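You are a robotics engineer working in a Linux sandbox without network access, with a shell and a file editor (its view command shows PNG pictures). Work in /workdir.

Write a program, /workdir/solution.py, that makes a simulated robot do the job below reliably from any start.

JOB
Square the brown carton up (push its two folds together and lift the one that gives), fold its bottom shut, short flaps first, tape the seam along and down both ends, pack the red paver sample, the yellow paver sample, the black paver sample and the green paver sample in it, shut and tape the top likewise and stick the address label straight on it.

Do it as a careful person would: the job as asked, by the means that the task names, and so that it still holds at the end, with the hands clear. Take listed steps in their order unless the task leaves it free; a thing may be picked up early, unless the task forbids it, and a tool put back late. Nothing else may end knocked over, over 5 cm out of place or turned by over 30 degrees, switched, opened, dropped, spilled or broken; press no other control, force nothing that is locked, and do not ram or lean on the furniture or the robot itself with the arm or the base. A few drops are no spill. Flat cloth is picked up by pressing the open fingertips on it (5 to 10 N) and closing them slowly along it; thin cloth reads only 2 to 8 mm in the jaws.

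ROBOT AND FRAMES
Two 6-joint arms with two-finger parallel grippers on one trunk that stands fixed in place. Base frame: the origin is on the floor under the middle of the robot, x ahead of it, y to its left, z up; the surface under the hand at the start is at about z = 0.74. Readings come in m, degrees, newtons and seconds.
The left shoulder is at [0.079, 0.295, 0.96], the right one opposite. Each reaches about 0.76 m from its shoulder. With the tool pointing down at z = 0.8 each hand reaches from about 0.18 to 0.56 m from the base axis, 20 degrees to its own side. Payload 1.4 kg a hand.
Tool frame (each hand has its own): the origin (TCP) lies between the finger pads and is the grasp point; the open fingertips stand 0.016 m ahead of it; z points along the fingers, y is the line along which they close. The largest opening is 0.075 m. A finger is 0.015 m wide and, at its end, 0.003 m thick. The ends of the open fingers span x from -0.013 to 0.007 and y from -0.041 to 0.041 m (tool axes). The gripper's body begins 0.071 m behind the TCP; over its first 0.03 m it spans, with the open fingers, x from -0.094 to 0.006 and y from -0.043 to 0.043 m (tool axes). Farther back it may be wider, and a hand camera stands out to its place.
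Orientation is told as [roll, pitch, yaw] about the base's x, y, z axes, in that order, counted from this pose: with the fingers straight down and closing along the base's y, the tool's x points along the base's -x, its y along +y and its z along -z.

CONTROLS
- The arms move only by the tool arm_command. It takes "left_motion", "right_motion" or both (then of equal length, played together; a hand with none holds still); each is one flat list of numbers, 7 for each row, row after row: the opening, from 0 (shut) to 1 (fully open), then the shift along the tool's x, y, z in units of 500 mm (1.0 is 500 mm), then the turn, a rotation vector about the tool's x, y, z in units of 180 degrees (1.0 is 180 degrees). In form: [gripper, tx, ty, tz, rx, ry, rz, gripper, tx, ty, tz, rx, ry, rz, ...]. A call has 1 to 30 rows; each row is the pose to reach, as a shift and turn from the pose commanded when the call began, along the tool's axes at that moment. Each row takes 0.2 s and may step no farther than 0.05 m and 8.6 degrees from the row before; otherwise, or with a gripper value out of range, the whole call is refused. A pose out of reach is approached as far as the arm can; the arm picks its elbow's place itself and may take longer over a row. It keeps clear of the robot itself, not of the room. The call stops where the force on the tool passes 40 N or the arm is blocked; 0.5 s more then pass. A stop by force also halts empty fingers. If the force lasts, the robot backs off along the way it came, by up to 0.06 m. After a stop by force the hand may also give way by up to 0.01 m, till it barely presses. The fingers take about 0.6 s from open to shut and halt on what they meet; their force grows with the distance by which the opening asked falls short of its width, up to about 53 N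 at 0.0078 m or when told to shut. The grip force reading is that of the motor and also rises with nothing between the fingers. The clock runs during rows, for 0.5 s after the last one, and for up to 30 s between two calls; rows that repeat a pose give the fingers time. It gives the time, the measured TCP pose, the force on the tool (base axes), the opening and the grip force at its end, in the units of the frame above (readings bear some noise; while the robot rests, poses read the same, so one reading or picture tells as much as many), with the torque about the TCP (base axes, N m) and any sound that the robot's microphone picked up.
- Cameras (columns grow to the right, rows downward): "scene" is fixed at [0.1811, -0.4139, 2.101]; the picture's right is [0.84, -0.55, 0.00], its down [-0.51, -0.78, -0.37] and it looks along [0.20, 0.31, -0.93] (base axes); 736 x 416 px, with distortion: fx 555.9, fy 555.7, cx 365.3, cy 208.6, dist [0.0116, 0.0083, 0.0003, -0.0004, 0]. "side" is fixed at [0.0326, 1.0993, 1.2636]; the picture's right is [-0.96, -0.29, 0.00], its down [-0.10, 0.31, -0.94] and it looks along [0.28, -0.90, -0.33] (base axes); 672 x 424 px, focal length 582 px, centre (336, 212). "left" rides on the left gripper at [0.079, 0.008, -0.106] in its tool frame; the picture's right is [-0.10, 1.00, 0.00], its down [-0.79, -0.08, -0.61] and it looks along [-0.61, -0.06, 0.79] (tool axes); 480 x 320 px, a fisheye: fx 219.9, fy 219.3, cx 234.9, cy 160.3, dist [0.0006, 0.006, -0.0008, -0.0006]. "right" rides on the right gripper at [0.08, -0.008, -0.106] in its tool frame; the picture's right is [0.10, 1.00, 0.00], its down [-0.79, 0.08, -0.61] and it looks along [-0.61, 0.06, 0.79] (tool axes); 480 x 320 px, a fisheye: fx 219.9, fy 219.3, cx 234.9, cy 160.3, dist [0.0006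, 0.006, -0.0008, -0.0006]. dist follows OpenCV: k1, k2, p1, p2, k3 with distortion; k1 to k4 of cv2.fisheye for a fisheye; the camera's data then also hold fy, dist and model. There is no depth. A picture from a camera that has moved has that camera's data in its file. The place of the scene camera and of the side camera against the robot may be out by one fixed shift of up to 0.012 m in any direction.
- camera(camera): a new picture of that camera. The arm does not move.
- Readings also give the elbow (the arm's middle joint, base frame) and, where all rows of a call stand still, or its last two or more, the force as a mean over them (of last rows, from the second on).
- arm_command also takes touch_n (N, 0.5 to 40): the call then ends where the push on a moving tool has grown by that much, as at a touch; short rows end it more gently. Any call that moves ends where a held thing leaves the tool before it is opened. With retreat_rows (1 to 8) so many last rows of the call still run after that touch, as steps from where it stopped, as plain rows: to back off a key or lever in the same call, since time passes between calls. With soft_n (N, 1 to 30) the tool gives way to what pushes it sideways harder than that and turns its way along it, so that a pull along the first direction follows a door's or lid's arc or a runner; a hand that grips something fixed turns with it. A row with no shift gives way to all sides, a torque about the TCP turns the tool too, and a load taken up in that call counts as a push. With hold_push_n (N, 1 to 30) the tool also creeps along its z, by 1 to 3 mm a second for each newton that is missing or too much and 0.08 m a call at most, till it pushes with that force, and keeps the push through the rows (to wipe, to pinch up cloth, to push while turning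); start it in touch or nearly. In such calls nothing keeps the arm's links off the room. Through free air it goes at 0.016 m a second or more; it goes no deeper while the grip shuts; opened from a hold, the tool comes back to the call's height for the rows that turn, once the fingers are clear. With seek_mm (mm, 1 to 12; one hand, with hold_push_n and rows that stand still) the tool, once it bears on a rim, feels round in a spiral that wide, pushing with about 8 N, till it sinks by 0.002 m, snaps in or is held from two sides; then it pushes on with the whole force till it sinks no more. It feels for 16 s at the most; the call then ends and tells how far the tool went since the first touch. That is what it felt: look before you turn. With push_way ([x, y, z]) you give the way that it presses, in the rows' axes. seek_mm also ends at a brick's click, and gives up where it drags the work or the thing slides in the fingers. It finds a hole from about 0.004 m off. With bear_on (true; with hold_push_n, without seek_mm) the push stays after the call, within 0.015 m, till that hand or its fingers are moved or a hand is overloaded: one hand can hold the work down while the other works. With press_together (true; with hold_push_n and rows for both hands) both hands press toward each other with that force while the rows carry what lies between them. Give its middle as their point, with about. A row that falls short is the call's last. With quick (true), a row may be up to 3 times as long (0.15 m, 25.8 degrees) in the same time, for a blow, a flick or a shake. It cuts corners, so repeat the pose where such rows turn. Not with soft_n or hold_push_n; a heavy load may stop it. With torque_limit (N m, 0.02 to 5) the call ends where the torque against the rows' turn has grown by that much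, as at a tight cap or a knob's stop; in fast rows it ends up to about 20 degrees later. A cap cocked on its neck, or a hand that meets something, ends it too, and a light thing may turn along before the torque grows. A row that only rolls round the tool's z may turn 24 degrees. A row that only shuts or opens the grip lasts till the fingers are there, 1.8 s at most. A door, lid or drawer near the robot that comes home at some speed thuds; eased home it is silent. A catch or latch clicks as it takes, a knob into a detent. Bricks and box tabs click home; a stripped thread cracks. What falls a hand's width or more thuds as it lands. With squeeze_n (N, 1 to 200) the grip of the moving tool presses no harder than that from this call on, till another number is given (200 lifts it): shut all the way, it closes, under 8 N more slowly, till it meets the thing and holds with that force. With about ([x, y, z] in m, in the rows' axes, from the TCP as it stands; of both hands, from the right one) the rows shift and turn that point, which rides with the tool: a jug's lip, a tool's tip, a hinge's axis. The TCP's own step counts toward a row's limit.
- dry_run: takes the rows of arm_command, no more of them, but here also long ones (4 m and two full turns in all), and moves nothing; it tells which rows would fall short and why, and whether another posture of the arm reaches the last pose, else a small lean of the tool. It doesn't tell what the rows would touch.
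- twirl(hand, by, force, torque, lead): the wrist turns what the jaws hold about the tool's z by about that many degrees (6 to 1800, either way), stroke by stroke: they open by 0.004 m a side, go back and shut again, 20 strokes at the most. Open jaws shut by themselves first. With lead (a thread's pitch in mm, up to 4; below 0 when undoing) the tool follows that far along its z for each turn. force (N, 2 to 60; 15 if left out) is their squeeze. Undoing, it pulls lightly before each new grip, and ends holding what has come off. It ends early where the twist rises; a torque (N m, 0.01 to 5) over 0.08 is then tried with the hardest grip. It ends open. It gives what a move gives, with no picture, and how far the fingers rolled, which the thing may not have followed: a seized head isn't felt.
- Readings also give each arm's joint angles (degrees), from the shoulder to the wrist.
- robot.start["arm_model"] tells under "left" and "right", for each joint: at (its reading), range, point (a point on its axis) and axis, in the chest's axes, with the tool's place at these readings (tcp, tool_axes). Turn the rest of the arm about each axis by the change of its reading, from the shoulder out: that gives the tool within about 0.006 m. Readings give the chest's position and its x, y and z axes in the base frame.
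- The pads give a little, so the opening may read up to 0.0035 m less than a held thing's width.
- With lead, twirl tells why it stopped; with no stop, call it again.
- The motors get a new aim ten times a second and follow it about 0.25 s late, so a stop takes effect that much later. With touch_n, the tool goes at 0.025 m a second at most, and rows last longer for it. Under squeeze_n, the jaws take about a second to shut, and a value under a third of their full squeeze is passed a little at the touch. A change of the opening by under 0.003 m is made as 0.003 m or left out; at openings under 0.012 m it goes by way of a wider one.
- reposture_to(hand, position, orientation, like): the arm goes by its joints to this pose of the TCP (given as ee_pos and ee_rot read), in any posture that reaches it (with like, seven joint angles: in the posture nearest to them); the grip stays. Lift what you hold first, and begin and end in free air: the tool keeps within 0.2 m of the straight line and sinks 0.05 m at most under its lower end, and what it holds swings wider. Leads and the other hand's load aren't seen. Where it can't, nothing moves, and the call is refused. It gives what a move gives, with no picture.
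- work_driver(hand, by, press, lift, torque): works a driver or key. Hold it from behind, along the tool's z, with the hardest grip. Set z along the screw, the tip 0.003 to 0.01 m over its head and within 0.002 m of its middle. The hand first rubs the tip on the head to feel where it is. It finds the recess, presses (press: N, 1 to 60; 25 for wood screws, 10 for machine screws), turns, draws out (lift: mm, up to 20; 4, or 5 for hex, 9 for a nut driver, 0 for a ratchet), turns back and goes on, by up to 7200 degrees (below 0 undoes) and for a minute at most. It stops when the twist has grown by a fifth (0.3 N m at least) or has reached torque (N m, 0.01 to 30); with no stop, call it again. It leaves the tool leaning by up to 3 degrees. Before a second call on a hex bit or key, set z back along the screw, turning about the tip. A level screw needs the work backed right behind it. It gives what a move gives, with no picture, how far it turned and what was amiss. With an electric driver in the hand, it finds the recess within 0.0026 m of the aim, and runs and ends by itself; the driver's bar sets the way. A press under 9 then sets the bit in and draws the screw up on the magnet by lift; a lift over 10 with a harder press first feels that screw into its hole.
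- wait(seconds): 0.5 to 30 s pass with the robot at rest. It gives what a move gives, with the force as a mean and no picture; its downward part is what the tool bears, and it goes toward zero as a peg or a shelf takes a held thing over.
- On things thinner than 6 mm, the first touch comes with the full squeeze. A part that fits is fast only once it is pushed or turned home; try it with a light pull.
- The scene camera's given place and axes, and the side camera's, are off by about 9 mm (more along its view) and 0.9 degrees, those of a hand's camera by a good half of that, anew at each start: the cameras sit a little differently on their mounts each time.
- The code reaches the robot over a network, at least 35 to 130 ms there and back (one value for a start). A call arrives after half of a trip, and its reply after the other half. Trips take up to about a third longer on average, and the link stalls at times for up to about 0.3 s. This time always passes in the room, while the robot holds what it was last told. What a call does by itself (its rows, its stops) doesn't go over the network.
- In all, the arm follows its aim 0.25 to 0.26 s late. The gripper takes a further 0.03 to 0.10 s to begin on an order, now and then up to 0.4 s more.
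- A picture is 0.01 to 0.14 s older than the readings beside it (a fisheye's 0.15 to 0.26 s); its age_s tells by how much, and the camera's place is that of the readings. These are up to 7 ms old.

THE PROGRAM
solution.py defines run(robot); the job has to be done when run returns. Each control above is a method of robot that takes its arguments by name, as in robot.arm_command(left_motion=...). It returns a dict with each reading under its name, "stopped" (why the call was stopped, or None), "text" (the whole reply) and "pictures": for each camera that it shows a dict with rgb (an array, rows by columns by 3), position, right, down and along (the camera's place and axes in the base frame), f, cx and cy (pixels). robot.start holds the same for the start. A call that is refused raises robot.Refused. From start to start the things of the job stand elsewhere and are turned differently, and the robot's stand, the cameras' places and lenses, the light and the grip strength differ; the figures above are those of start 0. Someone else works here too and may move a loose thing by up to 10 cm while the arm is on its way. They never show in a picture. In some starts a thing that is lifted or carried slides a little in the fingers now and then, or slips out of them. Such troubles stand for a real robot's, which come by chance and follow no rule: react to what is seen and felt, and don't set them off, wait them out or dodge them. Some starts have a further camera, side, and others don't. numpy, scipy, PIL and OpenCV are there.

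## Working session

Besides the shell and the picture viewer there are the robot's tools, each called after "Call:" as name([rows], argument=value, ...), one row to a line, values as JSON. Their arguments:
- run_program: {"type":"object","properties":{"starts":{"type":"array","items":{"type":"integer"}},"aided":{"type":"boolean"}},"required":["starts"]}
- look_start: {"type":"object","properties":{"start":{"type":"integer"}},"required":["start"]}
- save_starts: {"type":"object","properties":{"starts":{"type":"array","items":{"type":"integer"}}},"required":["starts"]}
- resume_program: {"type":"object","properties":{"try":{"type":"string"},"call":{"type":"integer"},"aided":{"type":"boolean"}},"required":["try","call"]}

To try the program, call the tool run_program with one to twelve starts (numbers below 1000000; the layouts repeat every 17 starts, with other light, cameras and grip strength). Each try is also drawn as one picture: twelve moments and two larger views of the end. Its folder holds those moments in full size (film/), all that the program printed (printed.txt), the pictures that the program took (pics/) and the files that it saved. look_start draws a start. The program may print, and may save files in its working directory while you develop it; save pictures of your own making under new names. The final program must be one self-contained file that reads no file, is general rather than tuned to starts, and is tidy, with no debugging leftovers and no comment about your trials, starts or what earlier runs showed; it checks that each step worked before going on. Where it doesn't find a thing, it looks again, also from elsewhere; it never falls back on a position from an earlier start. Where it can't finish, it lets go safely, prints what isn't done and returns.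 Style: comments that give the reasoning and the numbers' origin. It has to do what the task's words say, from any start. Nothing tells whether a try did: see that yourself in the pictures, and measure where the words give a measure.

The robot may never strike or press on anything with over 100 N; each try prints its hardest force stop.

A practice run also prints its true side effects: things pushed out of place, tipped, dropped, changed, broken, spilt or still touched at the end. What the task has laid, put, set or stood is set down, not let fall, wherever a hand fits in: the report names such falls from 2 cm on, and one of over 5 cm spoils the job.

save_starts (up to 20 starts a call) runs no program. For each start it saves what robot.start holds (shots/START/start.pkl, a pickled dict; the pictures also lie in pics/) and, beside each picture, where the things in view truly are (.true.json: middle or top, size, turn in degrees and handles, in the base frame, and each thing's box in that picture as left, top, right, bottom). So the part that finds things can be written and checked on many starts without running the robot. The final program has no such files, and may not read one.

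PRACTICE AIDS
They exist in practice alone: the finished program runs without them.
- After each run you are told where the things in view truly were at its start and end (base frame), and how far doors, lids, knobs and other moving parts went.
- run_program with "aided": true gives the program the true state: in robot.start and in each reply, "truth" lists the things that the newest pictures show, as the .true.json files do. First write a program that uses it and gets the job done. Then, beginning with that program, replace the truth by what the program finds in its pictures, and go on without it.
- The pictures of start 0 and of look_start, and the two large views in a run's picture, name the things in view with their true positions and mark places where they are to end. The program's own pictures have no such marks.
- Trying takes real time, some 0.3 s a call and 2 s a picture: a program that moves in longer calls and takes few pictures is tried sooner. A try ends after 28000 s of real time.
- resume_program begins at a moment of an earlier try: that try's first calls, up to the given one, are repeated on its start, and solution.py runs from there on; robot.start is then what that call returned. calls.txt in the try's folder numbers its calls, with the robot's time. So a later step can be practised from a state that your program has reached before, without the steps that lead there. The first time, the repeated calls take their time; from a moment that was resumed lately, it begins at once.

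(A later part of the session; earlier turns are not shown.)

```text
truly, at the end (base frame, m): brown carton middle [0.469, -0.072, 0.79], turned -57.0 degrees; paver sample middle [0.475, -0.146, 0.765], turned 34.0 degrees; brown carton inside top [0.405, -0.114, 0.748], turned -57.0 degrees; paver sample middle [0.409, -0.197, 0.765], turned -147.0 degrees; paver sample middle [0.475, -0.145, 0.8], turned -146.0 degrees; paver sample middle [0.409, -0.195, 0.8], turned -147.0 degrees; address label middle [0.43, -0.098, 0.84], turned -147.0 degrees
truly, parts that move: brown carton left bottom flap turns from 90 (shut) to 0 (open) degrees: 0 at the start, -1 to 120.9 on the way, 89.7 at the end; brown carton front bottom flap turns from 90 (shut) to 0 (open) degrees: 0 at the start, -0.8 to 90.3 on the way, 90 at the end; brown carton left wall turns from 90 (shut) to 0 (open) degrees: 2 at the start, 2 to 135 on the way, 87.4 at the end; brown carton left top flap turns from 90 (shut) to 0 (open) degrees: 0 at the start, 0 to 110 on the way, 90 at the end; brown carton back bottom flap turns from 90 (shut) to 0 (open) degrees: 0 at the start, -20.3 to 90.3 on the way, 90 at the end; brown carton front top flap turns from 90 (shut) to 0 (open) degrees: 0 at the start, -4 to 90.3 on the way, 90.3 at the end; brown carton back wall turns from 90 (shut) to 0 (open) degrees: 178 at the start, 45 to 178 on the way, 92.6 at the end; brown carton right bottom flap turns from 90 (shut) to 0 (open) degrees: -0 at the start, -0 to 118.7 on the way, 89.7 at the end
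Done: look the table over.
Done: make room.
Done: square the carton up.
Done: stand it bottom up.
Done: fold the bottom shut.
Done: tape the bottom.
Done: turn the carton upright.
Done: pack the red paver.
Done: pack the yellow paver.
Done: pack the black paver.
Done: pack the green paver.
Done: fold the top shut.
Done: tape the top.
Done: stick the label on.
Done: put the tape gun back.

start 158: the program ran to its end; ended at 1037 s after 511 calls; force stops 0; side effects: none; picture: runs/094_start158/film.png
truly, at the start (base frame, m): brown carton middle [0.495, -0.102, 0.742], turned -78.0 degrees; paver sample middle [0.373, 0.096, 0.757], turned -90.0 degrees; brown carton inside top [0.454, -0.111, 0.818], turned -78.0 degrees; paver sample middle [0.248, 0.319, 0.757], turned 38.0 degrees; paver sample middle [0.344, 0.204, 0.757], turned 92.0 degrees; paver sample middle [0.242, 0.015, 0.757], turned -154.0 degrees; address label middle [0.475, 0.232, 0.815], turned -101.0 degrees; brown carton left bottom flap middle [0.407, -0.085, 0.748], turned to 0.0 degrees (shut 90.0, open 0.0); brown carton front bottom flap middle [0.411, -0.12, 0.742], turned to 0.1 degrees (shut 90.0, open 0.0); label feeder middle [0.5, 0.227, 0.777], turned -101.0 degrees; brown carton left wall middle [0.488, -0.067, 0.748], turned to 2.0 degrees (shut 90.0, open 0.0); brown carton back bottom flap middle [0.443, -0.266, 0.751], turned to 0.0 degrees (shut 90.0, open 0.0); brown carton left top flap middle [0.568, -0.05, 0.748], turned to 0.0 degrees (shut 90.0, open 0.0); brown carton right bottom flap middle [0.454, -0.3, 0.744], turned to -0.0 degrees (shut 90.0, open 0.0); brown carton front top flap middle [0.58, -0.083, 0.742], turned to 0.0 degrees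 (shut 90.0, open 0.0); brown carton back wall middle [0.527, -0.248, 0.751], turned to 178.0 degrees (shut 90.0, open 0.0)
truly, at the end (base frame, m): brown carton middle [0.468, -0.072, 0.79], turned -55.0 degrees; paver sample middle [0.477, -0.145, 0.765], turned -144.0 degrees; brown carton inside top [0.406, -0.117, 0.748], turned -55.0 degrees; paver sample middle [0.408, -0.191, 0.765], turned 34.0 degrees; paver sample middle [0.487, -0.142, 0.8], turned 35.0 degrees; paver sample middle [0.411, -0.194, 0.8], turned -143.0 degrees; address label middle [0.434, -0.106, 0.84], turned -145.0 degrees; red tape gun middle [0.423, -0.446, 0.769], turned -5.0 degrees
truly, parts that move: brown carton left bottom flap turns from 90 (shut) to 0 (open) degrees: 0 at the start, -0.6 to 123.1 on the way, 89.7 at the end; brown carton front bottom flap turns from 90 (shut) to 0 (open) degrees: 0.1 at the start, -0.6 to 90.3 on the way, 90 at the end; brown carton left wall turns from 90 (shut) to 0 (open) degrees: 2 at the start, 2 to 135 on the way, 87.9 at the end; brown carton back bottom flap turns from 90 (shut) to 0 (open) degrees: 0 at the start, -21.7 to 90.2 on the way, 90 at the end; brown carton left top flap turns from 90 (shut) to 0 (open) degrees: 0 at the start, 0 to 114.1 on the way, 89.9 at the end; brown carton right bottom flap turns from 90 (shut) to 0 (open) degrees: -0 at the start, -0 to 116.4 on the way, 89.7 at the end; brown carton front top flap turns from 90 (shut) to 0 (open) degrees: 0 at the start, -4.3 to 90.3 on the way, 90.3 at the end; brown carton back wall turns from 90 (shut) to 0 (open) degrees: 178 at the start, 45 to 178 on the way, 92.1 at the end
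Done: look the table over.
Done: make room.
Done: square the carton up.
Done: stand it bottom up.
Done: fold the bottom shut.
Done: tape the bottom.
Done: turn the carton upright.
Done: pack the red paver.
Done: pack the yellow paver.
Done: pack the black paver.
Done: pack the green paver.
Done: fold the top shut.
Done: tape the top.
Done: stick the label on.
Done: put the tape gun back.

start 159: the program ran to its end; ended at 326 s after 159 calls; force stops 0; side effects: none; picture: runs/094_start159/film.png
truly, at the start (base frame, m): brown carton middle [0.504, -0.159, 0.742], turned -110.0 degrees; paver sample middle [0.539, 0.231, 0.757], turned 59.0 degrees; brown carton inside top [0.464, -0.145, 0.818], turned -110.0 degrees; paver sample middle [0.411, 0.154, 0.757], turned -96.0 degrees; paver sample middle [0.396, 0.244, 0.757], turned 97.0 degrees; paver sample middle [0.548, 0.123, 0.757], turned 46.0 degrees; address label middle [0.693, 0.14, 0.815], turned -77.0 degrees; brown carton front bottom flap middle [0.423, -0.129, 0.742], turned to 0.0 degrees (shut 90.0, open 0.0); brown carton left bottom flap middle [0.439, -0.098, 0.748], turned to 0.0 degrees (shut 90.0, open 0.0); brown carton back bottom flap middle [0.371, -0.27, 0.751], turned to 0.0 degrees (shut 90.0, open 0.0); brown carton right bottom flap middle [0.362, -0.304, 0.744], turned to -0.0 degrees (shut 90.0, open 0.0); brown carton left wall middle [0.516, -0.126, 0.748], turned to 2.0 degrees (shut 90.0, open 0.0); brown carton back wall middle [0.452, -0.3, 0.751], turned to 178.0 degrees (shut 90.0, open 0.0); brown carton right wall middle [0.44, -0.333, 0.744], turned to 2.0 degrees (shut 90.0, open 0.0); brown carton left top flap middle [0.593, -0.155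, 0.748], turned to 0.0 degrees (shut 90.0, open 0.0); brown carton front top flap middle [0.585, -0.189, 0.742], turned to 0.0 degrees (shut 90.0, open 0.0)
truly, at the end (base frame, m): brown carton middle [0.326, -0.245, 0.864], turned -70.0 degrees; paver sample middle [0.539, 0.231, 0.757], turned 59.0 degrees; brown carton inside top [0.399, -0.219, 0.906], turned -70.0 degrees; paver sample middle [0.411, 0.154, 0.757], turned -96.0 degrees; paver sample middle [0.396, 0.244, 0.757], turned 97.0 degrees; paver sample middle [0.548, 0.123, 0.757], turned 46.0 degrees; address label middle [0.693, 0.14, 0.815], turned -77.0 degrees; red tape gun middle [0.413, -0.61, 0.769], turned 25.0 degrees; brown carton front bottom flap middle [0.355, -0.235, 0.935], turned to 52.6 degrees (shut 90.0, open 0.0); brown carton right wall middle [0.437, -0.326, 0.864], turned to 88.8 degrees (shut 90.0, open 0.0); brown carton right bottom flap middle [0.425, -0.29, 0.91], turned to 87.2 degrees (shut 90.0, open 0.0)
truly, parts that move: brown carton front bottom flap turns from 90 (shut) to 0 (open) degrees: 0 at the start, -1.2 to 90.4 on the way, 52.6 at the end; brown carton left bottom flap turns from 90 (shut) to 0 (open) degrees: 0 at the start, -0.9 to 128 on the way, 89 at the end; brown carton back bottom flap turns from 90 (shut) to 0 (open) degrees: 0 at the start, -13.7 to 78.1 on the way, 40.6 at the end; brown carton right bottom flap turns from 90 (shut) to 0 (open) degrees: -0 at the start, -0 to 119.7 on the way, 87.2 at the end; brown carton left wall turns from 90 (shut) to 0 (open) degrees: 2 at the start, 2 to 135 on the way, 87.4 at the end; brown carton back wall turns from 90 (shut) to 0 (open) degrees: 178 at the start, 45 to 178 on the way, 92.6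 at the end; brown carton right wall turns from 90 (shut) to 0 (open) degrees: 2 at the start, 2 to 135 on the way, 88.8 at the end; brown carton left top flap turns from 90 (shut) to 0 (open) degrees: 0 at the start, 0 to 1.7 on the way, 1 at the end
Done: look the table over.
Done: make room.
Done: square the carton up.
Done: stand it bottom up.
Stopped: the long flaps do not lie flat. Not done: fold the bottom shut, tape the bottom, turn the carton upright, pack the red paver, pack the yellow paver, pack the black paver, pack the green paver, fold the top shut, tape the top, stick the label on, put the tape gun back.

start 160: the program ran to its end; ended at 991 s after 513 calls; force stops 0; side effects: none; picture: runs/094_start160/film.png
truly, at the start (base frame, m): brown carton middle [0.341, -0.108, 0.742], turned -78.0 degrees; paver sample middle [0.312, 0.133, 0.757], turned -97.0 degrees; brown carton inside top [0.299, -0.116, 0.818], turned -78.0 degrees; paver sample middle [0.291, 0.273, 0.757], turned -113.0 degrees; paver sample middle [0.411, 0.092, 0.757], turned -107.0 degrees; paver sample middle [0.382, 0.259, 0.757], turned 12.0 degrees; address label middle [0.549, 0.183, 0.815], turned -55.0 degrees; brown carton left bottom flap middle [0.253, -0.09, 0.748], turned to 0.0 degrees (shut 90.0, open 0.0); brown carton left wall middle [0.333, -0.073, 0.748], turned to 2.0 degrees (shut 90.0, open 0.0); brown carton front bottom flap middle [0.256, -0.125, 0.742], turned to 0.0 degrees (shut 90.0, open 0.0); label feeder middle [0.57, 0.198, 0.777], turned -55.0 degrees; brown carton left top flap middle [0.414, -0.056, 0.748], turned to 0.0 degrees (shut 90.0, open 0.0); brown carton front top flap middle [0.425, -0.09, 0.742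], turned to 0.0 degrees (shut 90.0, open 0.0); brown carton back bottom flap middle [0.287, -0.272, 0.751], turned to 0.0 degrees (shut 90.0, open 0.0); brown carton back wall middle [0.371, -0.254, 0.751], turned to 178.0 degrees (shut 90.0, open 0.0); brown carton right bottom flap middle [0.298, -0.306, 0.744], turned to -0.0 degrees (shut 90.0, open 0.0)
truly, at the end (base frame, m): brown carton middle [0.479, -0.071, 0.79], turned -57.0 degrees; paver sample middle [0.481, -0.142, 0.765], turned -147.0 degrees; brown carton inside top [0.414, -0.113, 0.748], turned -57.0 degrees; paver sample middle [0.416, -0.188, 0.765], turned -151.0 degrees; paver sample middle [0.487, -0.144, 0.8], turned -147.0 degrees; paver sample middle [0.417, -0.191, 0.8], turned 32.0 degrees; address label middle [0.444, -0.102, 0.84], turned -147.0 degrees
truly, parts that move: brown carton left bottom flap turns from 90 (shut) to 0 (open) degrees: 0 at the start, -0.8 to 128.5 on the way, 89.7 at the end; brown carton left wall turns from 90 (shut) to 0 (open) degrees: 2 at the start, 2 to 135 on the way, 87.9 at the end; brown carton front bottom flap turns from 90 (shut) to 0 (open) degrees: 0 at the start, -0.7 to 90.4 on the way, 90 at the end; brown carton left top flap turns from 90 (shut) to 0 (open) degrees: 0 at the start, 0 to 115.5 on the way, 90 at the end; brown carton front top flap turns from 90 (shut) to 0 (open) degrees: 0 at the start, -4.2 to 90.3 on the way, 90.3 at the end; brown carton back bottom flap turns from 90 (shut) to 0 (open) degrees: 0 at the start, -21.6 to 90.3 on the way, 90 at the end; brown carton back wall turns from 90 (shut) to 0 (open) degrees: 178 at the start, 45 to 178 on the way, 92.1 at the end; brown carton right bottom flap turns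 from 90 (shut) to 0 (open) degrees: -0 at the start, -0.1 to 115.2 on the way, 89.7 at the end
Done: look the table over.
Done: make room.
Done: square the carton up.
Done: stand it bottom up.
Done: fold the bottom shut.
Done: tape the bottom.
Done: turn the carton upright.
Done: pack the red paver.
Done: pack the yellow paver.
Done: pack the black paver.
Done: pack the green paver.
Done: fold the top shut.
Done: tape the top.
Done: stick the label on.
Done: put the tape gun back.

start 161: the program ran to its end; ended at 1079 s after 544 calls; force stops 0; side effects: none; picture: runs/094_start161/film.png
truly, at the start (base frame, m): paver sample middle [0.499, 0.28, 0.757], turned 89.0 degrees; brown carton inside top [0.468, -0.075, 0.818], turned -90.0 degrees; paver sample middle [0.38, 0.112, 0.757], turned -178.0 degrees; paver sample middle [0.499, 0.099, 0.757], turned 18.0 degrees; paver sample middle [0.613, 0.28, 0.757], turned -70.0 degrees; address label middle [0.63, 0.17, 0.815], turned -90.0 degrees; brown carton left bottom flap middle [0.428, -0.04, 0.748], turned to 0.0 degrees (shut 90.0, open 0.0); brown carton front bottom flap middle [0.424, -0.075, 0.742], turned to 0.0 degrees (shut 90.0, open 0.0); brown carton back bottom flap middle [0.424, -0.225, 0.751], turned to 0.0 degrees (shut 90.0, open 0.0); brown carton right bottom flap middle [0.428, -0.26, 0.744], turned to -0.0 degrees (shut 90.0, open 0.0); brown carton left wall middle [0.51, -0.04, 0.748], turned to 2.0 degrees (shut 90.0, open 0.0); brown carton back wall middle [0.51, -0.225, 0.751], turned to 178.0 degrees (shut 90.0, open 0.0); label feeder middle [0.656, 0.17, 0.777], turned -90.0 degrees; brown carton right wall middle [0.51, -0.26, 0.744], turned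 to 2.0 degrees (shut 90.0, open 0.0); brown carton left top flap middle [0.592, -0.04, 0.748], turned to 0.0 degrees (shut 90.0, open 0.0); brown carton front top flap middle [0.596, -0.075, 0.742], turned to 0.0 degrees (shut 90.0, open 0.0)
truly, at the end (base frame, m): brown carton middle [0.481, -0.073, 0.79], turned -56.0 degrees; paver sample middle [0.485, -0.143, 0.765], turned 35.0 degrees; brown carton inside top [0.417, -0.116, 0.748], turned -56.0 degrees; paver sample middle [0.419, -0.193, 0.765], turned -146.0 degrees; paver sample middle [0.493, -0.151, 0.8], turned 35.0 degrees; paver sample middle [0.419, -0.194, 0.8], turned -146.0 degrees; address label middle [0.444, -0.098, 0.84], turned -146.0 degrees
truly, parts that move: brown carton left bottom flap turns from 90 (shut) to 0 (open) degrees: 0 at the start, -0.8 to 124.9 on the way, 89.7 at the end; brown carton front bottom flap turns from 90 (shut) to 0 (open) degrees: 0 at the start, -0.2 to 90.3 on the way, 90 at the end; brown carton back bottom flap turns from 90 (shut) to 0 (open) degrees: 0 at the start, -22.1 to 90.3 on the way, 90 at the end; brown carton right bottom flap turns from 90 (shut) to 0 (open) degrees: -0 at the start, -0 to 115.9 on the way, 89.7 at the end; brown carton left wall turns from 90 (shut) to 0 (open) degrees: 2 at the start, 2 to 135 on the way, 87.9 at the end; brown carton back wall turns from 90 (shut) to 0 (open) degrees: 178 at the start, 45 to 178 on the way, 92.1 at the end; brown carton right wall turns from 90 (shut) to 0 (open) degrees: 2 at the start, 2 to 135 on the way, 87.9 at the end; brown carton left top flap turns from 90 (shut) to 0 (open) degrees: 0 at the start, 0 to 110.5 on the way, 89.9 at the end
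Done: look the table over.
Done: make room.
Done: square the carton up.
Done: stand it bottom up.
Done: fold the bottom shut.
Done: tape the bottom.
Done: turn the carton upright.
Done: pack the red paver.
Done: pack the yellow paver.
Done: pack the black paver.
Done: pack the green paver.
Done: fold the top shut.
Done: tape the top.
Done: stick the label on.
Done: put the tape gun back.

start 162: the program ran to its end; ended at 983 s after 494 calls; force stops 0; side effects: none; picture: runs/094_start162/film.png
truly, at the start (base frame, m): brown carton middle [0.41, -0.025, 0.742], turned -90.0 degrees; paver sample middle [0.312, 0.151, 0.757], turned -53.0 degrees; brown carton inside top [0.368, -0.025, 0.818], turned -90.0 degrees; paver sample middle [0.493, 0.338, 0.757], turned -121.0 degrees; paver sample middle [0.422, 0.204, 0.757], turned -15.0 degrees; paver sample middle [0.299, 0.344, 0.757], turned 126.0 degrees; address label middle [0.53, 0.22, 0.815], turned -90.0 degrees; brown carton left bottom flap middle [0.328, 0.01, 0.748], turned to 0.0 degrees (shut 90.0, open 0.0); brown carton front bottom flap middle [0.324, -0.025, 0.742], turned to 0.0 degrees (shut 90.0, open 0.0); brown carton left wall middle [0.41, 0.01, 0.748], turned to 2.0 degrees (shut 90.0, open 0.0); label feeder middle [0.556, 0.22, 0.777], turned -90.0 degrees; brown carton back bottom flap middle [0.324, -0.175, 0.751], turned to 0.0 degrees (shut 90.0, open 0.0); brown carton left top flap middle [0.492, 0.01, 0.748], turned to 0.0 degrees (shut 90.0, open 0.0); brown carton back wall middle [0.41, -0.175, 0.751], turned to 178.0 degrees (shut 90.0, open 0.0); brown carton front top flap middle [0.496, -0.025, 0.742], turned to 0.0 degrees (shut 90.0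, open 0.0); brown carton back top flap middle [0.496, -0.175, 0.751], turned to 0.0 degrees (shut 90.0, open 0.0)
truly, at the end (base frame, m): brown carton middle [0.482, -0.073, 0.79], turned -57.0 degrees; paver sample middle [0.484, -0.144, 0.765], turned -143.0 degrees; brown carton inside top [0.417, -0.115, 0.748], turned -57.0 degrees; paver sample middle [0.419, -0.187, 0.765], turned -149.0 degrees; paver sample middle [0.49, -0.147, 0.8], turned -142.0 degrees; paver sample middle [0.419, -0.189, 0.8], turned 34.0 degrees; address label middle [0.446, -0.097, 0.84], turned -147.0 degrees; red tape gun middle [0.437, -0.429, 0.769], turned 10.0 degrees
truly, parts that move: brown carton left bottom flap turns from 90 (shut) to 0 (open) degrees: 0 at the start, -1.1 to 128.1 on the way, 89.7 at the end; brown carton front bottom flap turns from 90 (shut) to 0 (open) degrees: 0 at the start, -1.1 to 90.3 on the way, 90 at the end; brown carton left wall turns from 90 (shut) to 0 (open) degrees: 2 at the start, 2 to 135 on the way, 87.4 at the end; brown carton back bottom flap turns from 90 (shut) to 0 (open) degrees: 0 at the start, -20.4 to 90.3 on the way, 90 at the end; brown carton left top flap turns from 90 (shut) to 0 (open) degrees: 0 at the start, 0 to 113.4 on the way, 90 at the end; brown carton back wall turns from 90 (shut) to 0 (open) degrees: 178 at the start, 45 to 178 on the way, 92.6 at the end; brown carton front top flap turns from 90 (shut) to 0 (open) degrees: 0 at the start, -3.9 to 90.3 on the way, 90.3 at the end; brown carton back top flap turns from 90 (shut) to 0 (open) degrees: 0 at the start, -0.7 to 90.3 on the way, 90.1 at the end
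Done: look the table over.
Done: make room.
Done: square the carton up.
Done: stand it bottom up.
Done: fold the bottom shut.
Done: tape the bottom.
Done: turn the carton upright.
Done: pack the red paver.
Done: pack the yellow paver.
Done: pack the black paver.
Done: pack the green paver.
Done: fold the top shut.
Done: tape the top.
Done: stick the label on.
Done: put the tape gun back.
```

```bash
cd /workdir && sed -n 262,620p dev/job.py
```

```text
        return over + 25 * (np.maximum(out, 0) + np.maximum(points[:, 2] - TABLE - 0.27, 0)) + np.clip(100 * (0.06 - self.inland(points)), 0, 6)

    def travel(self, arm, T, *then, v=0.1, skip=()):
        """Take a free way to T, and then straight ones through further poses. True if the hand is stopped on these."""
        for _ in range(3):
            arm.bias = np.zeros(6)
            if not self.rig.move({arm: free_path(arm, T, self.blocks(*skip), self.rig.other(arm), self.risk)}):
                break
            self.back_off(arm)
        else:
            raise Failed('the %s hand runs into something' % arm.side)
        self.rig.resync(arm)
        if then and self.rig.go(arm, *then, v=v):
            self.back_off(arm)
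            return True
        return False

    def place_hands(self, left, right):
        L, R = self.rig.arms
        if apart(L, L.reach(left), R, R.q) < 0.02:
            self.park(R)
        self.travel(L, left)
        self.travel(R, right)

    def park(self, arm):
        if arm.goal.gap(arm.pose_of(PARK))[0] > 0.02:
            self.travel(arm, arm.pose_of(PARK))

    # ---- Taking stock ----

    def survey(self):
        """Calibrate arms and cameras, and find everything."""
        rig = self.rig
        rig.park()
        for a in rig.arms:
            rig.resync(a)
        taken = [(rig.look('scene'), 'scene', self.balls())]
        for postures in zip(SURVEY['left'], SURVEY['right']):
            rig.move({a: a.swing(a.pose_of(vec(*q))) for a, q in zip(rig.arms, postures)})
            taken += [(rig.look(a.side), a.side, self.balls()) for a in rig.arms]
        rig.park()
        shots = {c: [p for p, camera, _ in taken if camera == c] for c in ('scene', 'left', 'right')}
        if calibrate(rig, shots['scene'][0], {a: shots[a.side] for a in rig.arms}) < 3:
            raise Failed('the hand cameras cannot be matched with the scene camera')
        self.green = {c: table_green(pictures) for c, pictures in shots.items()}
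        scene, *_ = [prepare(p, self.green[camera], balls) for p, camera, balls in taken]
        self.edge, self.wall, self.end = table_limits(scene)
        for name in THINGS:     # the gun may reach out of the scene camera's picture
            if not self.spot_in([scene] + (shots['right'] if name == 'gun' else []), name):
                self.find(name)

    def choose_places(self):
        """Where the box is to stand, and where the flat carton is to lie to be opened. Only with the box near (0.41, -0.13) and turned
        by about -55 degrees can the left hand work along its seam and the right one roll the gun over it, both clear of each other."""
        fixed = self.blocks('carton', 'gun', *PAVERS)
        body = BOX_FOOT + (0, 0, 0.07, 0)

        def standing_near(x, y, yaw):
            def good(B):
                return min(gap_to(placed(B, body), fixed) / 0.06, (B.p[0] - self.edge - 0.075) / 0.025, 1) - 3 * np.linalg.norm(B.p[:2] - (x, y))
            return best([on_table(x + dx, y + dy, yaw) for dx in np.arange(-0.01, 0.021, 0.005) for dy in np.arange(-0.03, 0.011, 0.01)], good)[0]

        def handy(F):
            return self.opening_room(F, fixed) - 1.5 * sliding(F, self.at['carton']) - abs(yaw_of(F) + 85) / 200
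        self.spot, self.upright_spot = standing_near(0.405, -0.145, -55), standing_near(0.41, -0.115, -56)
        spots = [on_table(x, y, yaw) for x in np.arange(0.33, 0.5, 0.02) for y in np.arange(-0.31, -0.06, 0.02) for yaw in range(-108, -60, 8)]
        self.flat_spot = best([self.at['carton']] + spots, handy)[0]

    def opening_room(self, F, blocks):
        """How easily (1 at best) the flat carton is opened and stood up where it lies at F."""
        L, R = self.rig.arms
        leaning = outline((-0.19, 0.26), (-0.124, 0.124)) + (0, 0, 0.07, 0)      # bent over, the tube leans 0.08 m beyond its left fold
        room = min(gap_to(placed(F, leaning), blocks) / 0.02, ((F @ (0.26 * X))[0] - self.edge) / 0.08, ((F @ (-0.11 * X))[0] - self.edge) / 0.05)
        if room < 0.2:
            return room - 9
        left, right = fold_poses(F)
        lifting = [tipping(F, self.spot, *pose) for pose in ((0, 30, 0), (0, 30), (45, 66))]
        room = min(room, ease(L, [left(0.025), left(0)] + lifting, blocks), ease(R, [right(0), vee(F, 40), vee(F, 148)], blocks))
        return room if room < 0 else min(room, (self.thrust(F) - 14) / 8)       # it takes 16 to 18 N to open

    def thrust(self, F):
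        """The hardest that the right hand can push on its fold."""
        return LAG / np.linalg.norm(self.rig.right.give(fold_poses(F)[1](0)) @ F.R[:, 0])

    def edge_style(self, point, inward, shift, blocks, jammed):
        """The arm and the hand's pose for a push with the fingertips on the table, and how easy it is; jammed lists poses that have failed."""
        way = unit(shift)

        def start(azimuth, dip, roll):
            return at_edge(point, inward, aim(np.degrees(np.arctan2(way[1], way[0])) + azimuth, dip, roll))

        def easy(option):
            arm, T = option
            if T.R[:, 2] @ unit(point - arm.kin.base) < 0.2 or T.R[:, 2] @ inward < 0.6 * T.R[2, 2]:     # a finger leaning far over the edge rides up
                return -9
            if any((np.array(T.gap(E)) < (0.04, 20)).all() for E in jammed):
                return -9
            body = placed(T, hand_balls(0))
            score = min(((body[:, 2] - body[:, 3])[body[:, 3] >= 0.01].min() - TABLE - 0.008) / 0.012, (T.p[0] - 0.025 * way[0] - self.edge) / 0.02)
            poses = [T.shifted(-0.025 * way), T.shifted(shift)]
            if score > 0.3:
                score = min(score, ease(arm, poses + [E.shifted(0, 0, 0.04) for E in poses], blocks, 14, 0.012))
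            for give in (arm.give(E) for E in poses if score > 0.3):
                # Where the stiff fingers lead, the table's friction digs them in; where they stand steeply, a millimetre's error presses hard.
                stuck = np.linalg.solve(give, way)
                score = min(score, 1.1 - 2 * give[2] @ way / give[2, 2], give[2, 2] / 0.0035, 0.8 + 2 * stuck[2] / np.linalg.norm(stuck[:2]))
            return score - abs(T.R[:, 2] @ way) / 10
        poses = [start(s * azimuth, dip, roll) for s in (1, -1) for azimuth in (75, 90, 105, 120, 140)
                 for dip in (34, 42, 50, 60) for roll in (-90, 90, -45, 45)]
        return best(list(product(self.rig.arms, poses)), easy)

    def plan_pushes(self, blocks, slack=0.0, jammed=()):
        """Best-first search for pushes that take the flat carton to where it can be opened: (arm, pose, shift, the carton's end) for each."""
        solid, F = blocks + [PLATFORM], self.at['carton']
        gap = min(gap_to(placed(F, SHEET), solid) - 0.002, 0.012)
        want, room = np.clip(self.opening_room(self.flat_spot, blocks) - 0.1, 0.4, 0.7) - slack, self.opening_room(F, blocks)
        choices, order, waiting, seen, plan = list(sheet_pushes()), count(), [], set(), []
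        for arm in self.rig.arms:
            arm.opening = 0

        def branch(F, pushes):
            for push in choices:
                heappush(waiting, (sliding(F @ push[3], self.flat_spot) + 0.012 * len(pushes), next(order), F, pushes, push))
        branch(F, [])
        for _ in range(1500):
            if room > want or not waiting:
                break
            *_, F, pushes, (spot, inward, shift, moved) = heappop(waiting)
            end = F @ moved
            cell = tuple(np.round(vec(*end.p[:2] / 0.015, yaw_of(end) / 4)))
            if cell in seen or (end @ (0.075 * X))[0] < self.edge + 0.07:       # its middle has to stay well on the table
                continue
            if any(gap_to(placed(G, SHEET), solid) < gap for G in (F.toward(end, 0.5), end)):
                continue
            (arm, T), score = self.edge_style(F @ spot, F.R @ inward, F.R @ shift, blocks, jammed)
            if score > 0.45:
                seen.add(cell)
                pushes, there = pushes + [(arm, T, F.R @ shift, end)], self.opening_room(end, blocks)
                if there > room + 0.03:
                    plan, room = pushes, there
                branch(end, pushes)
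        return plan

    # ---- Picking and placing ----

    def take(self, arm, name, choose):
        """Pick a thing up, after a last look from close by; choose() gives the grip in its frame, the opening and the ease. Returns the grip."""
        rig = self.rig
        if name == 'gun':       # the widths that it may have in the jaws, its mass and that mass's centre, its shape
            widths, mass, middle, balls = (0.022,), 0.4, GUN_MIDDLE, GUN_BALLS
        else:
            widths, mass, middle, balls = (0.045, 0.035), 0.27, 0.0175 * Z, np.array([(x, 0, 0.0175, 0.03) for x in (-0.02, 0.02)])
        for _ in range(5):
            grip, arm.opening, easy = choose()
            if easy < 0.1:
                raise Upset('the %s hand has no room to take the %s' % (arm.side, name))
            self.travel(arm, above(self.at[name] @ grip))
            if not self.find(name, arm):
                continue
            T = self.at[name] @ grip
            rig.go(arm, above(T, 0.75), v=0.1)
            rig.trim(arm)
            if arm.at.p[2] - arm.goal.p[2] < 0.012:     # else a finger stands on something
                rig.go(arm, T, v=0.08)
            if arm.at.p[2] - T.p[2] < 0.012:
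                rig.trim(arm)
                rig.grip(arm, 0, rows=4)
                if min(abs(arm.width - w) for w in widths) < 0.004:
                    arm.load, arm.carried, arm.bias = (mass, grip.inv() @ middle), placed(grip.inv(), balls), np.zeros(6)
                    self.held[arm] = name, grip
                    self.came_from = self.at.pop(name)
                    rig.go(arm, T.shifted(0, 0, 0.012), above(T), v=0.1)
                    return grip
            rig.grip(arm, 1.0)
            rig.go(arm, above(T, 1.2), v=0.1)
            self.find(name, arm)
        raise Failed('cannot get hold of the %s' % name)

    def release(self, arm, opening):
        name, grip = self.held.pop(arm)
        T = arm.goal @ grip.inv()
        self.at[name] = on_table(*T.p[:2], yaw_of(T))
        arm.load, arm.carried, arm.bias = (0.0, 0 * Z), np.zeros((0, 4)), np.zeros(6)
        self.rig.grip(arm, opening, rows=4)

    def put(self, arm, place):
        """Set the held thing down; aiming 0.002 m too deep makes up for the joints' friction."""
        name, grip = self.held[arm]
        T = place @ grip
        self.travel(arm, above(T))
        self.rig.trim(arm)
        self.rig.go(arm, T.shifted(0, 0, 0.012), T.shifted(0, 0, -0.002), v=0.06)
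        self.release(arm, 0.7 if name == 'gun' else 0.85)
        self.rig.go(arm, above(T, 1.1), v=0.12)
        self.find(name, arm)

    def carrying(self, action, *args):
        """Do something that carries a thing; where that slips out of the fingers, look for it and begin anew."""
        for _ in range(5):
            try:
                return action(*args)
            except Upset:
                for arm, (name, _) in list(self.held.items()):
                    self.release(arm, 0.85)
                    self.park(arm)
                    self.find(name)
        return action(*args)

    def paver_grip(self, arm, name, dips, P=None):
        """The easiest grip across a paver (where it lies, or at P), its opening and how easy it is."""
        P, blocks, before = P or self.at[name], self.blocks(name), arm.opening

        def easy(option):
            grip, dip, arm.opening = option
            return ease(arm, [P @ grip, above(P @ grip)], blocks, 12, 0.008) - dip / 500 + arm.opening / 2 - 0.45
        # At that height the fingertips stay 0.01 m over the table; the openings leave 0.011 and 0.006 m on either side.
        (grip, _, opening), score = best([(Pose((0, 0, 0.0255), aim(a, d)), d, o) for a in (0, 180) for d in dips for o in (0.9, 0.76)], easy)
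        arm.opening = before
        return grip, opening, score

    def nudge(self, name, grip_ease):
        """Push or pull a thing that no hand can grip by 0.05 m, with shut fingertips, toward where grip_ease(pose) is higher."""
        if name == 'gun':       # by its handle, its head or its roll
            middle, radius, arms, foot = Pose(GUN_MIDDLE * (1, 1, 0)), 0.07, self.rig.arms[1:], GUN_BALLS
            spots = ([(vec(x, 0.033 + s * 0.011, 0), -s * Y) for s in (-1, 1) for x in (-0.275, -0.2)]
                     + [(vec(-0.005, -0.012, 0), Y), (vec(-0.025, 0.04, 0), -Y)]
                     + [(vec(-0.105, 0.06, 0) + 0.056 * n, -n) for n in (rot(Z, a) @ X for a in (50, 90, 130, -90))])
        else:
            middle, radius, arms, foot = Pose(), 0.0235, self.rig.arms, PAVER_FOOT
            spots = [(vec(s * 0.0375, 0, 0), -s * X) for s in (-1, 1)] + [(vec(x, s * 0.0225, 0), -s * Y) for s in (-1, 1) for x in (-0.027, 0, 0.027)]
        P, blocks, solid = self.at[name], self.blocks(name), self.blocks(name, 'carton')
        pushes = [(spot, P.R @ rot(Z, turn) @ inward) for spot, inward in spots for turn in (-25, 0, 25)]

        def after(spot, way):
            return slid(P @ middle, spot - middle.p, 0.05 * way, radius) @ middle.inv()

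        def worth(push):
            end = after(*push)
            centre, grip = end @ middle.p, end @ (2 * middle.p)
            room = min(gap_to(placed(end, foot), solid), self.inland(centre) - 0.04, 0.36 - centre[1], centre[1] + 0.68, 0.01)
            return np.clip(grip_ease(end), -1, 0.7) + 60 * room - 3 * min(np.linalg.norm(grip - a.kin.base) for a in arms)

        def poses(arm, dip, roll, swing, run_up):
            touch = P @ spot + 0.028 * Z
            T = tip_at(touch - run_up * way, aim(heading(arm, touch) + swing, dip, roll))
            return [T.shifted(0, 0, 0.035), T, T.shifted((run_up + 0.042) * way), T.shifted((run_up + 0.035) * way + 0.04 * Z)]

        def easy(style):
            path = poses(*style)
            if name == 'gun' and between(placed(path[1], hand_balls(0)), placed(P, foot)) < 0.002:
                return 0
            return min(ease(style[0], path, blocks, 12, 0.008), 0.8) + style[1] / 200 - abs(style[3]) / 300 - 3 * style[4]
        for arm in arms:
            arm.opening = 0
        styles = list(product(arms, (28, 34, 40, 46, 55, 70), (90, -90), (0, -35, 35), (0.02, 0.035)[:1 + (name == 'gun')]))
        ranked, now = sorted(((worth(push), i) for i, push in enumerate(pushes)), reverse=True), worth((0 * Z, 0 * Z))
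        for spot, way in (pushes[i] for value, i in ranked if value > now - 0.03):
            if not any(np.linalg.norm(P @ spot - p) < 0.015 and way @ w > 0.95 for p, w in self.in_vain):
                (arm, *style), score = best(styles, easy)
                if score > 0.5:
                    break
        else:
            raise Failed('no hand can reach the %s' % name)
        if not self.holding_down:
            self.park(self.rig.other(arm))
        over, start, end, away = poses(arm, *style)
        if not self.travel(arm, over, start, v=0.05):
            # A nearly stretched arm stays high by its friction, so the hand is drawn down the harder, the higher it has stayed.
            down = np.clip(600 * (arm.at.p[2] - start.p[2]), 1, 6) * Z
            if self.rig.go(arm, pushing(start, -down, TIP), pushing(end, 4 * way - down, TIP), away, v=0.05):
                self.back_off(arm)
        self.at[name] = after(spot, way)
        self.park(arm)
        self.find(name)
        if self.at[name].gap(P)[0] < 0.008 and self.at[name].gap(P)[1] < 4:
            self.in_vain.append((P @ spot, way))
        if 'carton' in self.at:
            self.find('carton')

    def move_paver(self, name, keep_out):
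        """Put a paver where it is out of the way and easy for the left hand; the right one fetches what the left cannot."""
        L, R = self.rig.arms
        dips = (46, 52, 60, 70, 80, 90)
        for _ in range(4):
            arm = best([L, R], lambda a: self.paver_grip(a, name, dips)[2] + 0.3 * (a is L))[0]
            if self.paver_grip(arm, name, dips)[2] > 0.2:
                break
            self.nudge(name, lambda P: max(self.paver_grip(a, name, (46, 60, 80), P)[2] for a in (L, R)))
        self.park(self.rig.other(arm))
        scene = self.look()[0]
        taken = scene.free * (1 - likeness(scene, 'table')) * (1 - likeness(scene, THINGS[name][0]))      # by anything, known or not
        others = self.blocks(name)
        grip = self.take(arm, name, lambda: self.paver_grip(arm, name, dips))

        def fits(P):
            balls = placed(P, PAVER_FOOT)
            room = min(gap_to(balls, others) / 0.035, self.inland(balls).min() / 0.015, 1)
            if room < 0.3:
                return room - 9
            bare = 1 - 4 * scene.sample(taken, placed(P, PAVER_FOOT * (1.5, 2, 0, 1))[None, :, :3]).mean() - max(P.p[1] - 0.32, 0) * 20
            aside = min(between(balls, keep_out) / 0.02, 1)
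            now = ease(arm, [P @ grip, above(P @ grip, 1.1)], others, 12, 0.008)
            later = max(ease(L, [P @ Pose(grip.p, aim(azimuth, 55))], others, 12, 0.008) for azimuth in (0, 180))
            return min(room, bare, now, later) + 0.5 * aside - np.linalg.norm(P.p[:2] - (0.4, 0.25))
        carried, opening, arm.carried, arm.opening = arm.carried, arm.opening, np.zeros((0, 4)), 0.85     # it is the open hand that needs room
        turn = yaw_of(Pose(R=grip.R @ DOWN))
        places = [on_table(x, y, yaw - turn) for x in np.arange(0.24, 0.61, 0.02) for y in np.arange(0.0, 0.39, 0.02) for yaw in (-35, 0, 35)]
        place = best(places, fits)[0]
        arm.carried, arm.opening = carried, opening
        self.put(arm, place)
        if arm is R:
            self.park(R)

    def make_room(self):
        """Clear the pavers off the carton's way, and lay the gun aside, turned as the grip for taping needs it."""
        L, R = self.rig.arms
        self.choose_places()
        pushes = self.plan_pushes(self.blocks('carton', 'gun', *PAVERS))
        way = through(self.at['carton'], [push[3] for push in pushes] + [self.flat_spot])
        # To be kept free: the sheet's way, the hands that push it, the left hand's place at the fold, and the box with its drift.
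        keep_out = np.concatenate(
            [placed(F, SHEET + (0, 0, 0, 0.015)) for F in way]
            + [placed(T.shifted(d), hand_balls(0) + (0, 0, 0, 0.012)) for _, T, shift, _ in pushes for d in (-0.025 * unit(shift), shift)]
            + [placed(self.flat_spot, np.array([(-0.17, y, 0, 0.04) for y in (-0.07, 0, 0.07)]))]
            + [placed(B, BOX_FOOT + (0, 0, 0, 0.04)) for B in (self.spot, self.upright_spot)])
        for _ in range(7):
            behind = [n for n in PAVERS if self.at[n].p[1] < 0.06]      # there the box would bar the left hand's way
            name, depth = best(PAVERS, lambda n: -gap_to(keep_out, self.blocks_of(n)) + 0.3 * (n in behind))
            if depth < 0:
                break
            self.carrying(self.move_paver, name, keep_out)
        self.park(L)
        keep_out = np.concatenate([keep_out, placed(self.flat_spot, np.array([(0.3, 0, 0, 0.04)]))])      # the right hand's place at its fold
        board = self.blocks(*self.at)

        def handy(G):
            balls = placed(G, GUN_BALLS)
            room = min(between(balls, keep_out), gap_to(balls, board), self.inland(G @ GUN_MIDDLE) - 0.055, balls[:, 1].min() + 0.76, 0.03) / 0.03
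            if room < 0:
                return room - 9
            beyond = G.shifted(0.02 * unit(G.p - R.kin.base))       # it may come to lie that much farther out
            taping, moving = self.gun_grip(G, beyond, grips=[TAPING_GRIP])[2], self.gun_grip(G, self.at['gun'], grips=MOVING_GRIPS)[2]
            return min(room, taping, moving + 0.4) - abs(G.p[1] + 0.45) / 10
        handles = [on_table(x, y, yaw) for x in np.arange(0.23, 0.48, 0.03) for y in np.arange(-0.68, -0.5, 0.025) for yaw in (10, 25, 40, 55)]
        self.gun_spot = best([G.along(-TAPING_GRIP.p * (1, 1, 0)) for G in handles], handy)[0]
        self.carrying(self.move_gun, self.gun_spot)

    def gun_grip(self, *places, grips=GUN_GRIPS):
        """The steepest grip that the right hand manages at all these places of the gun, its opening, and how easy it is."""
        R, blocks = self.rig.right, self.blocks('gun')

        def easy(grip):
            return ease(R, [T for G in places for T in (G @ grip, above(G @ grip, 1.1))], blocks, 12, 0.008) - (1 + grip.R[2, 2]) / 10
        before, R.opening = R.opening, 0.7
        grip, score = best(grips, easy)
        R.opening = before
        return grip, 0.7, score

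    def move_gun(self, place):
```

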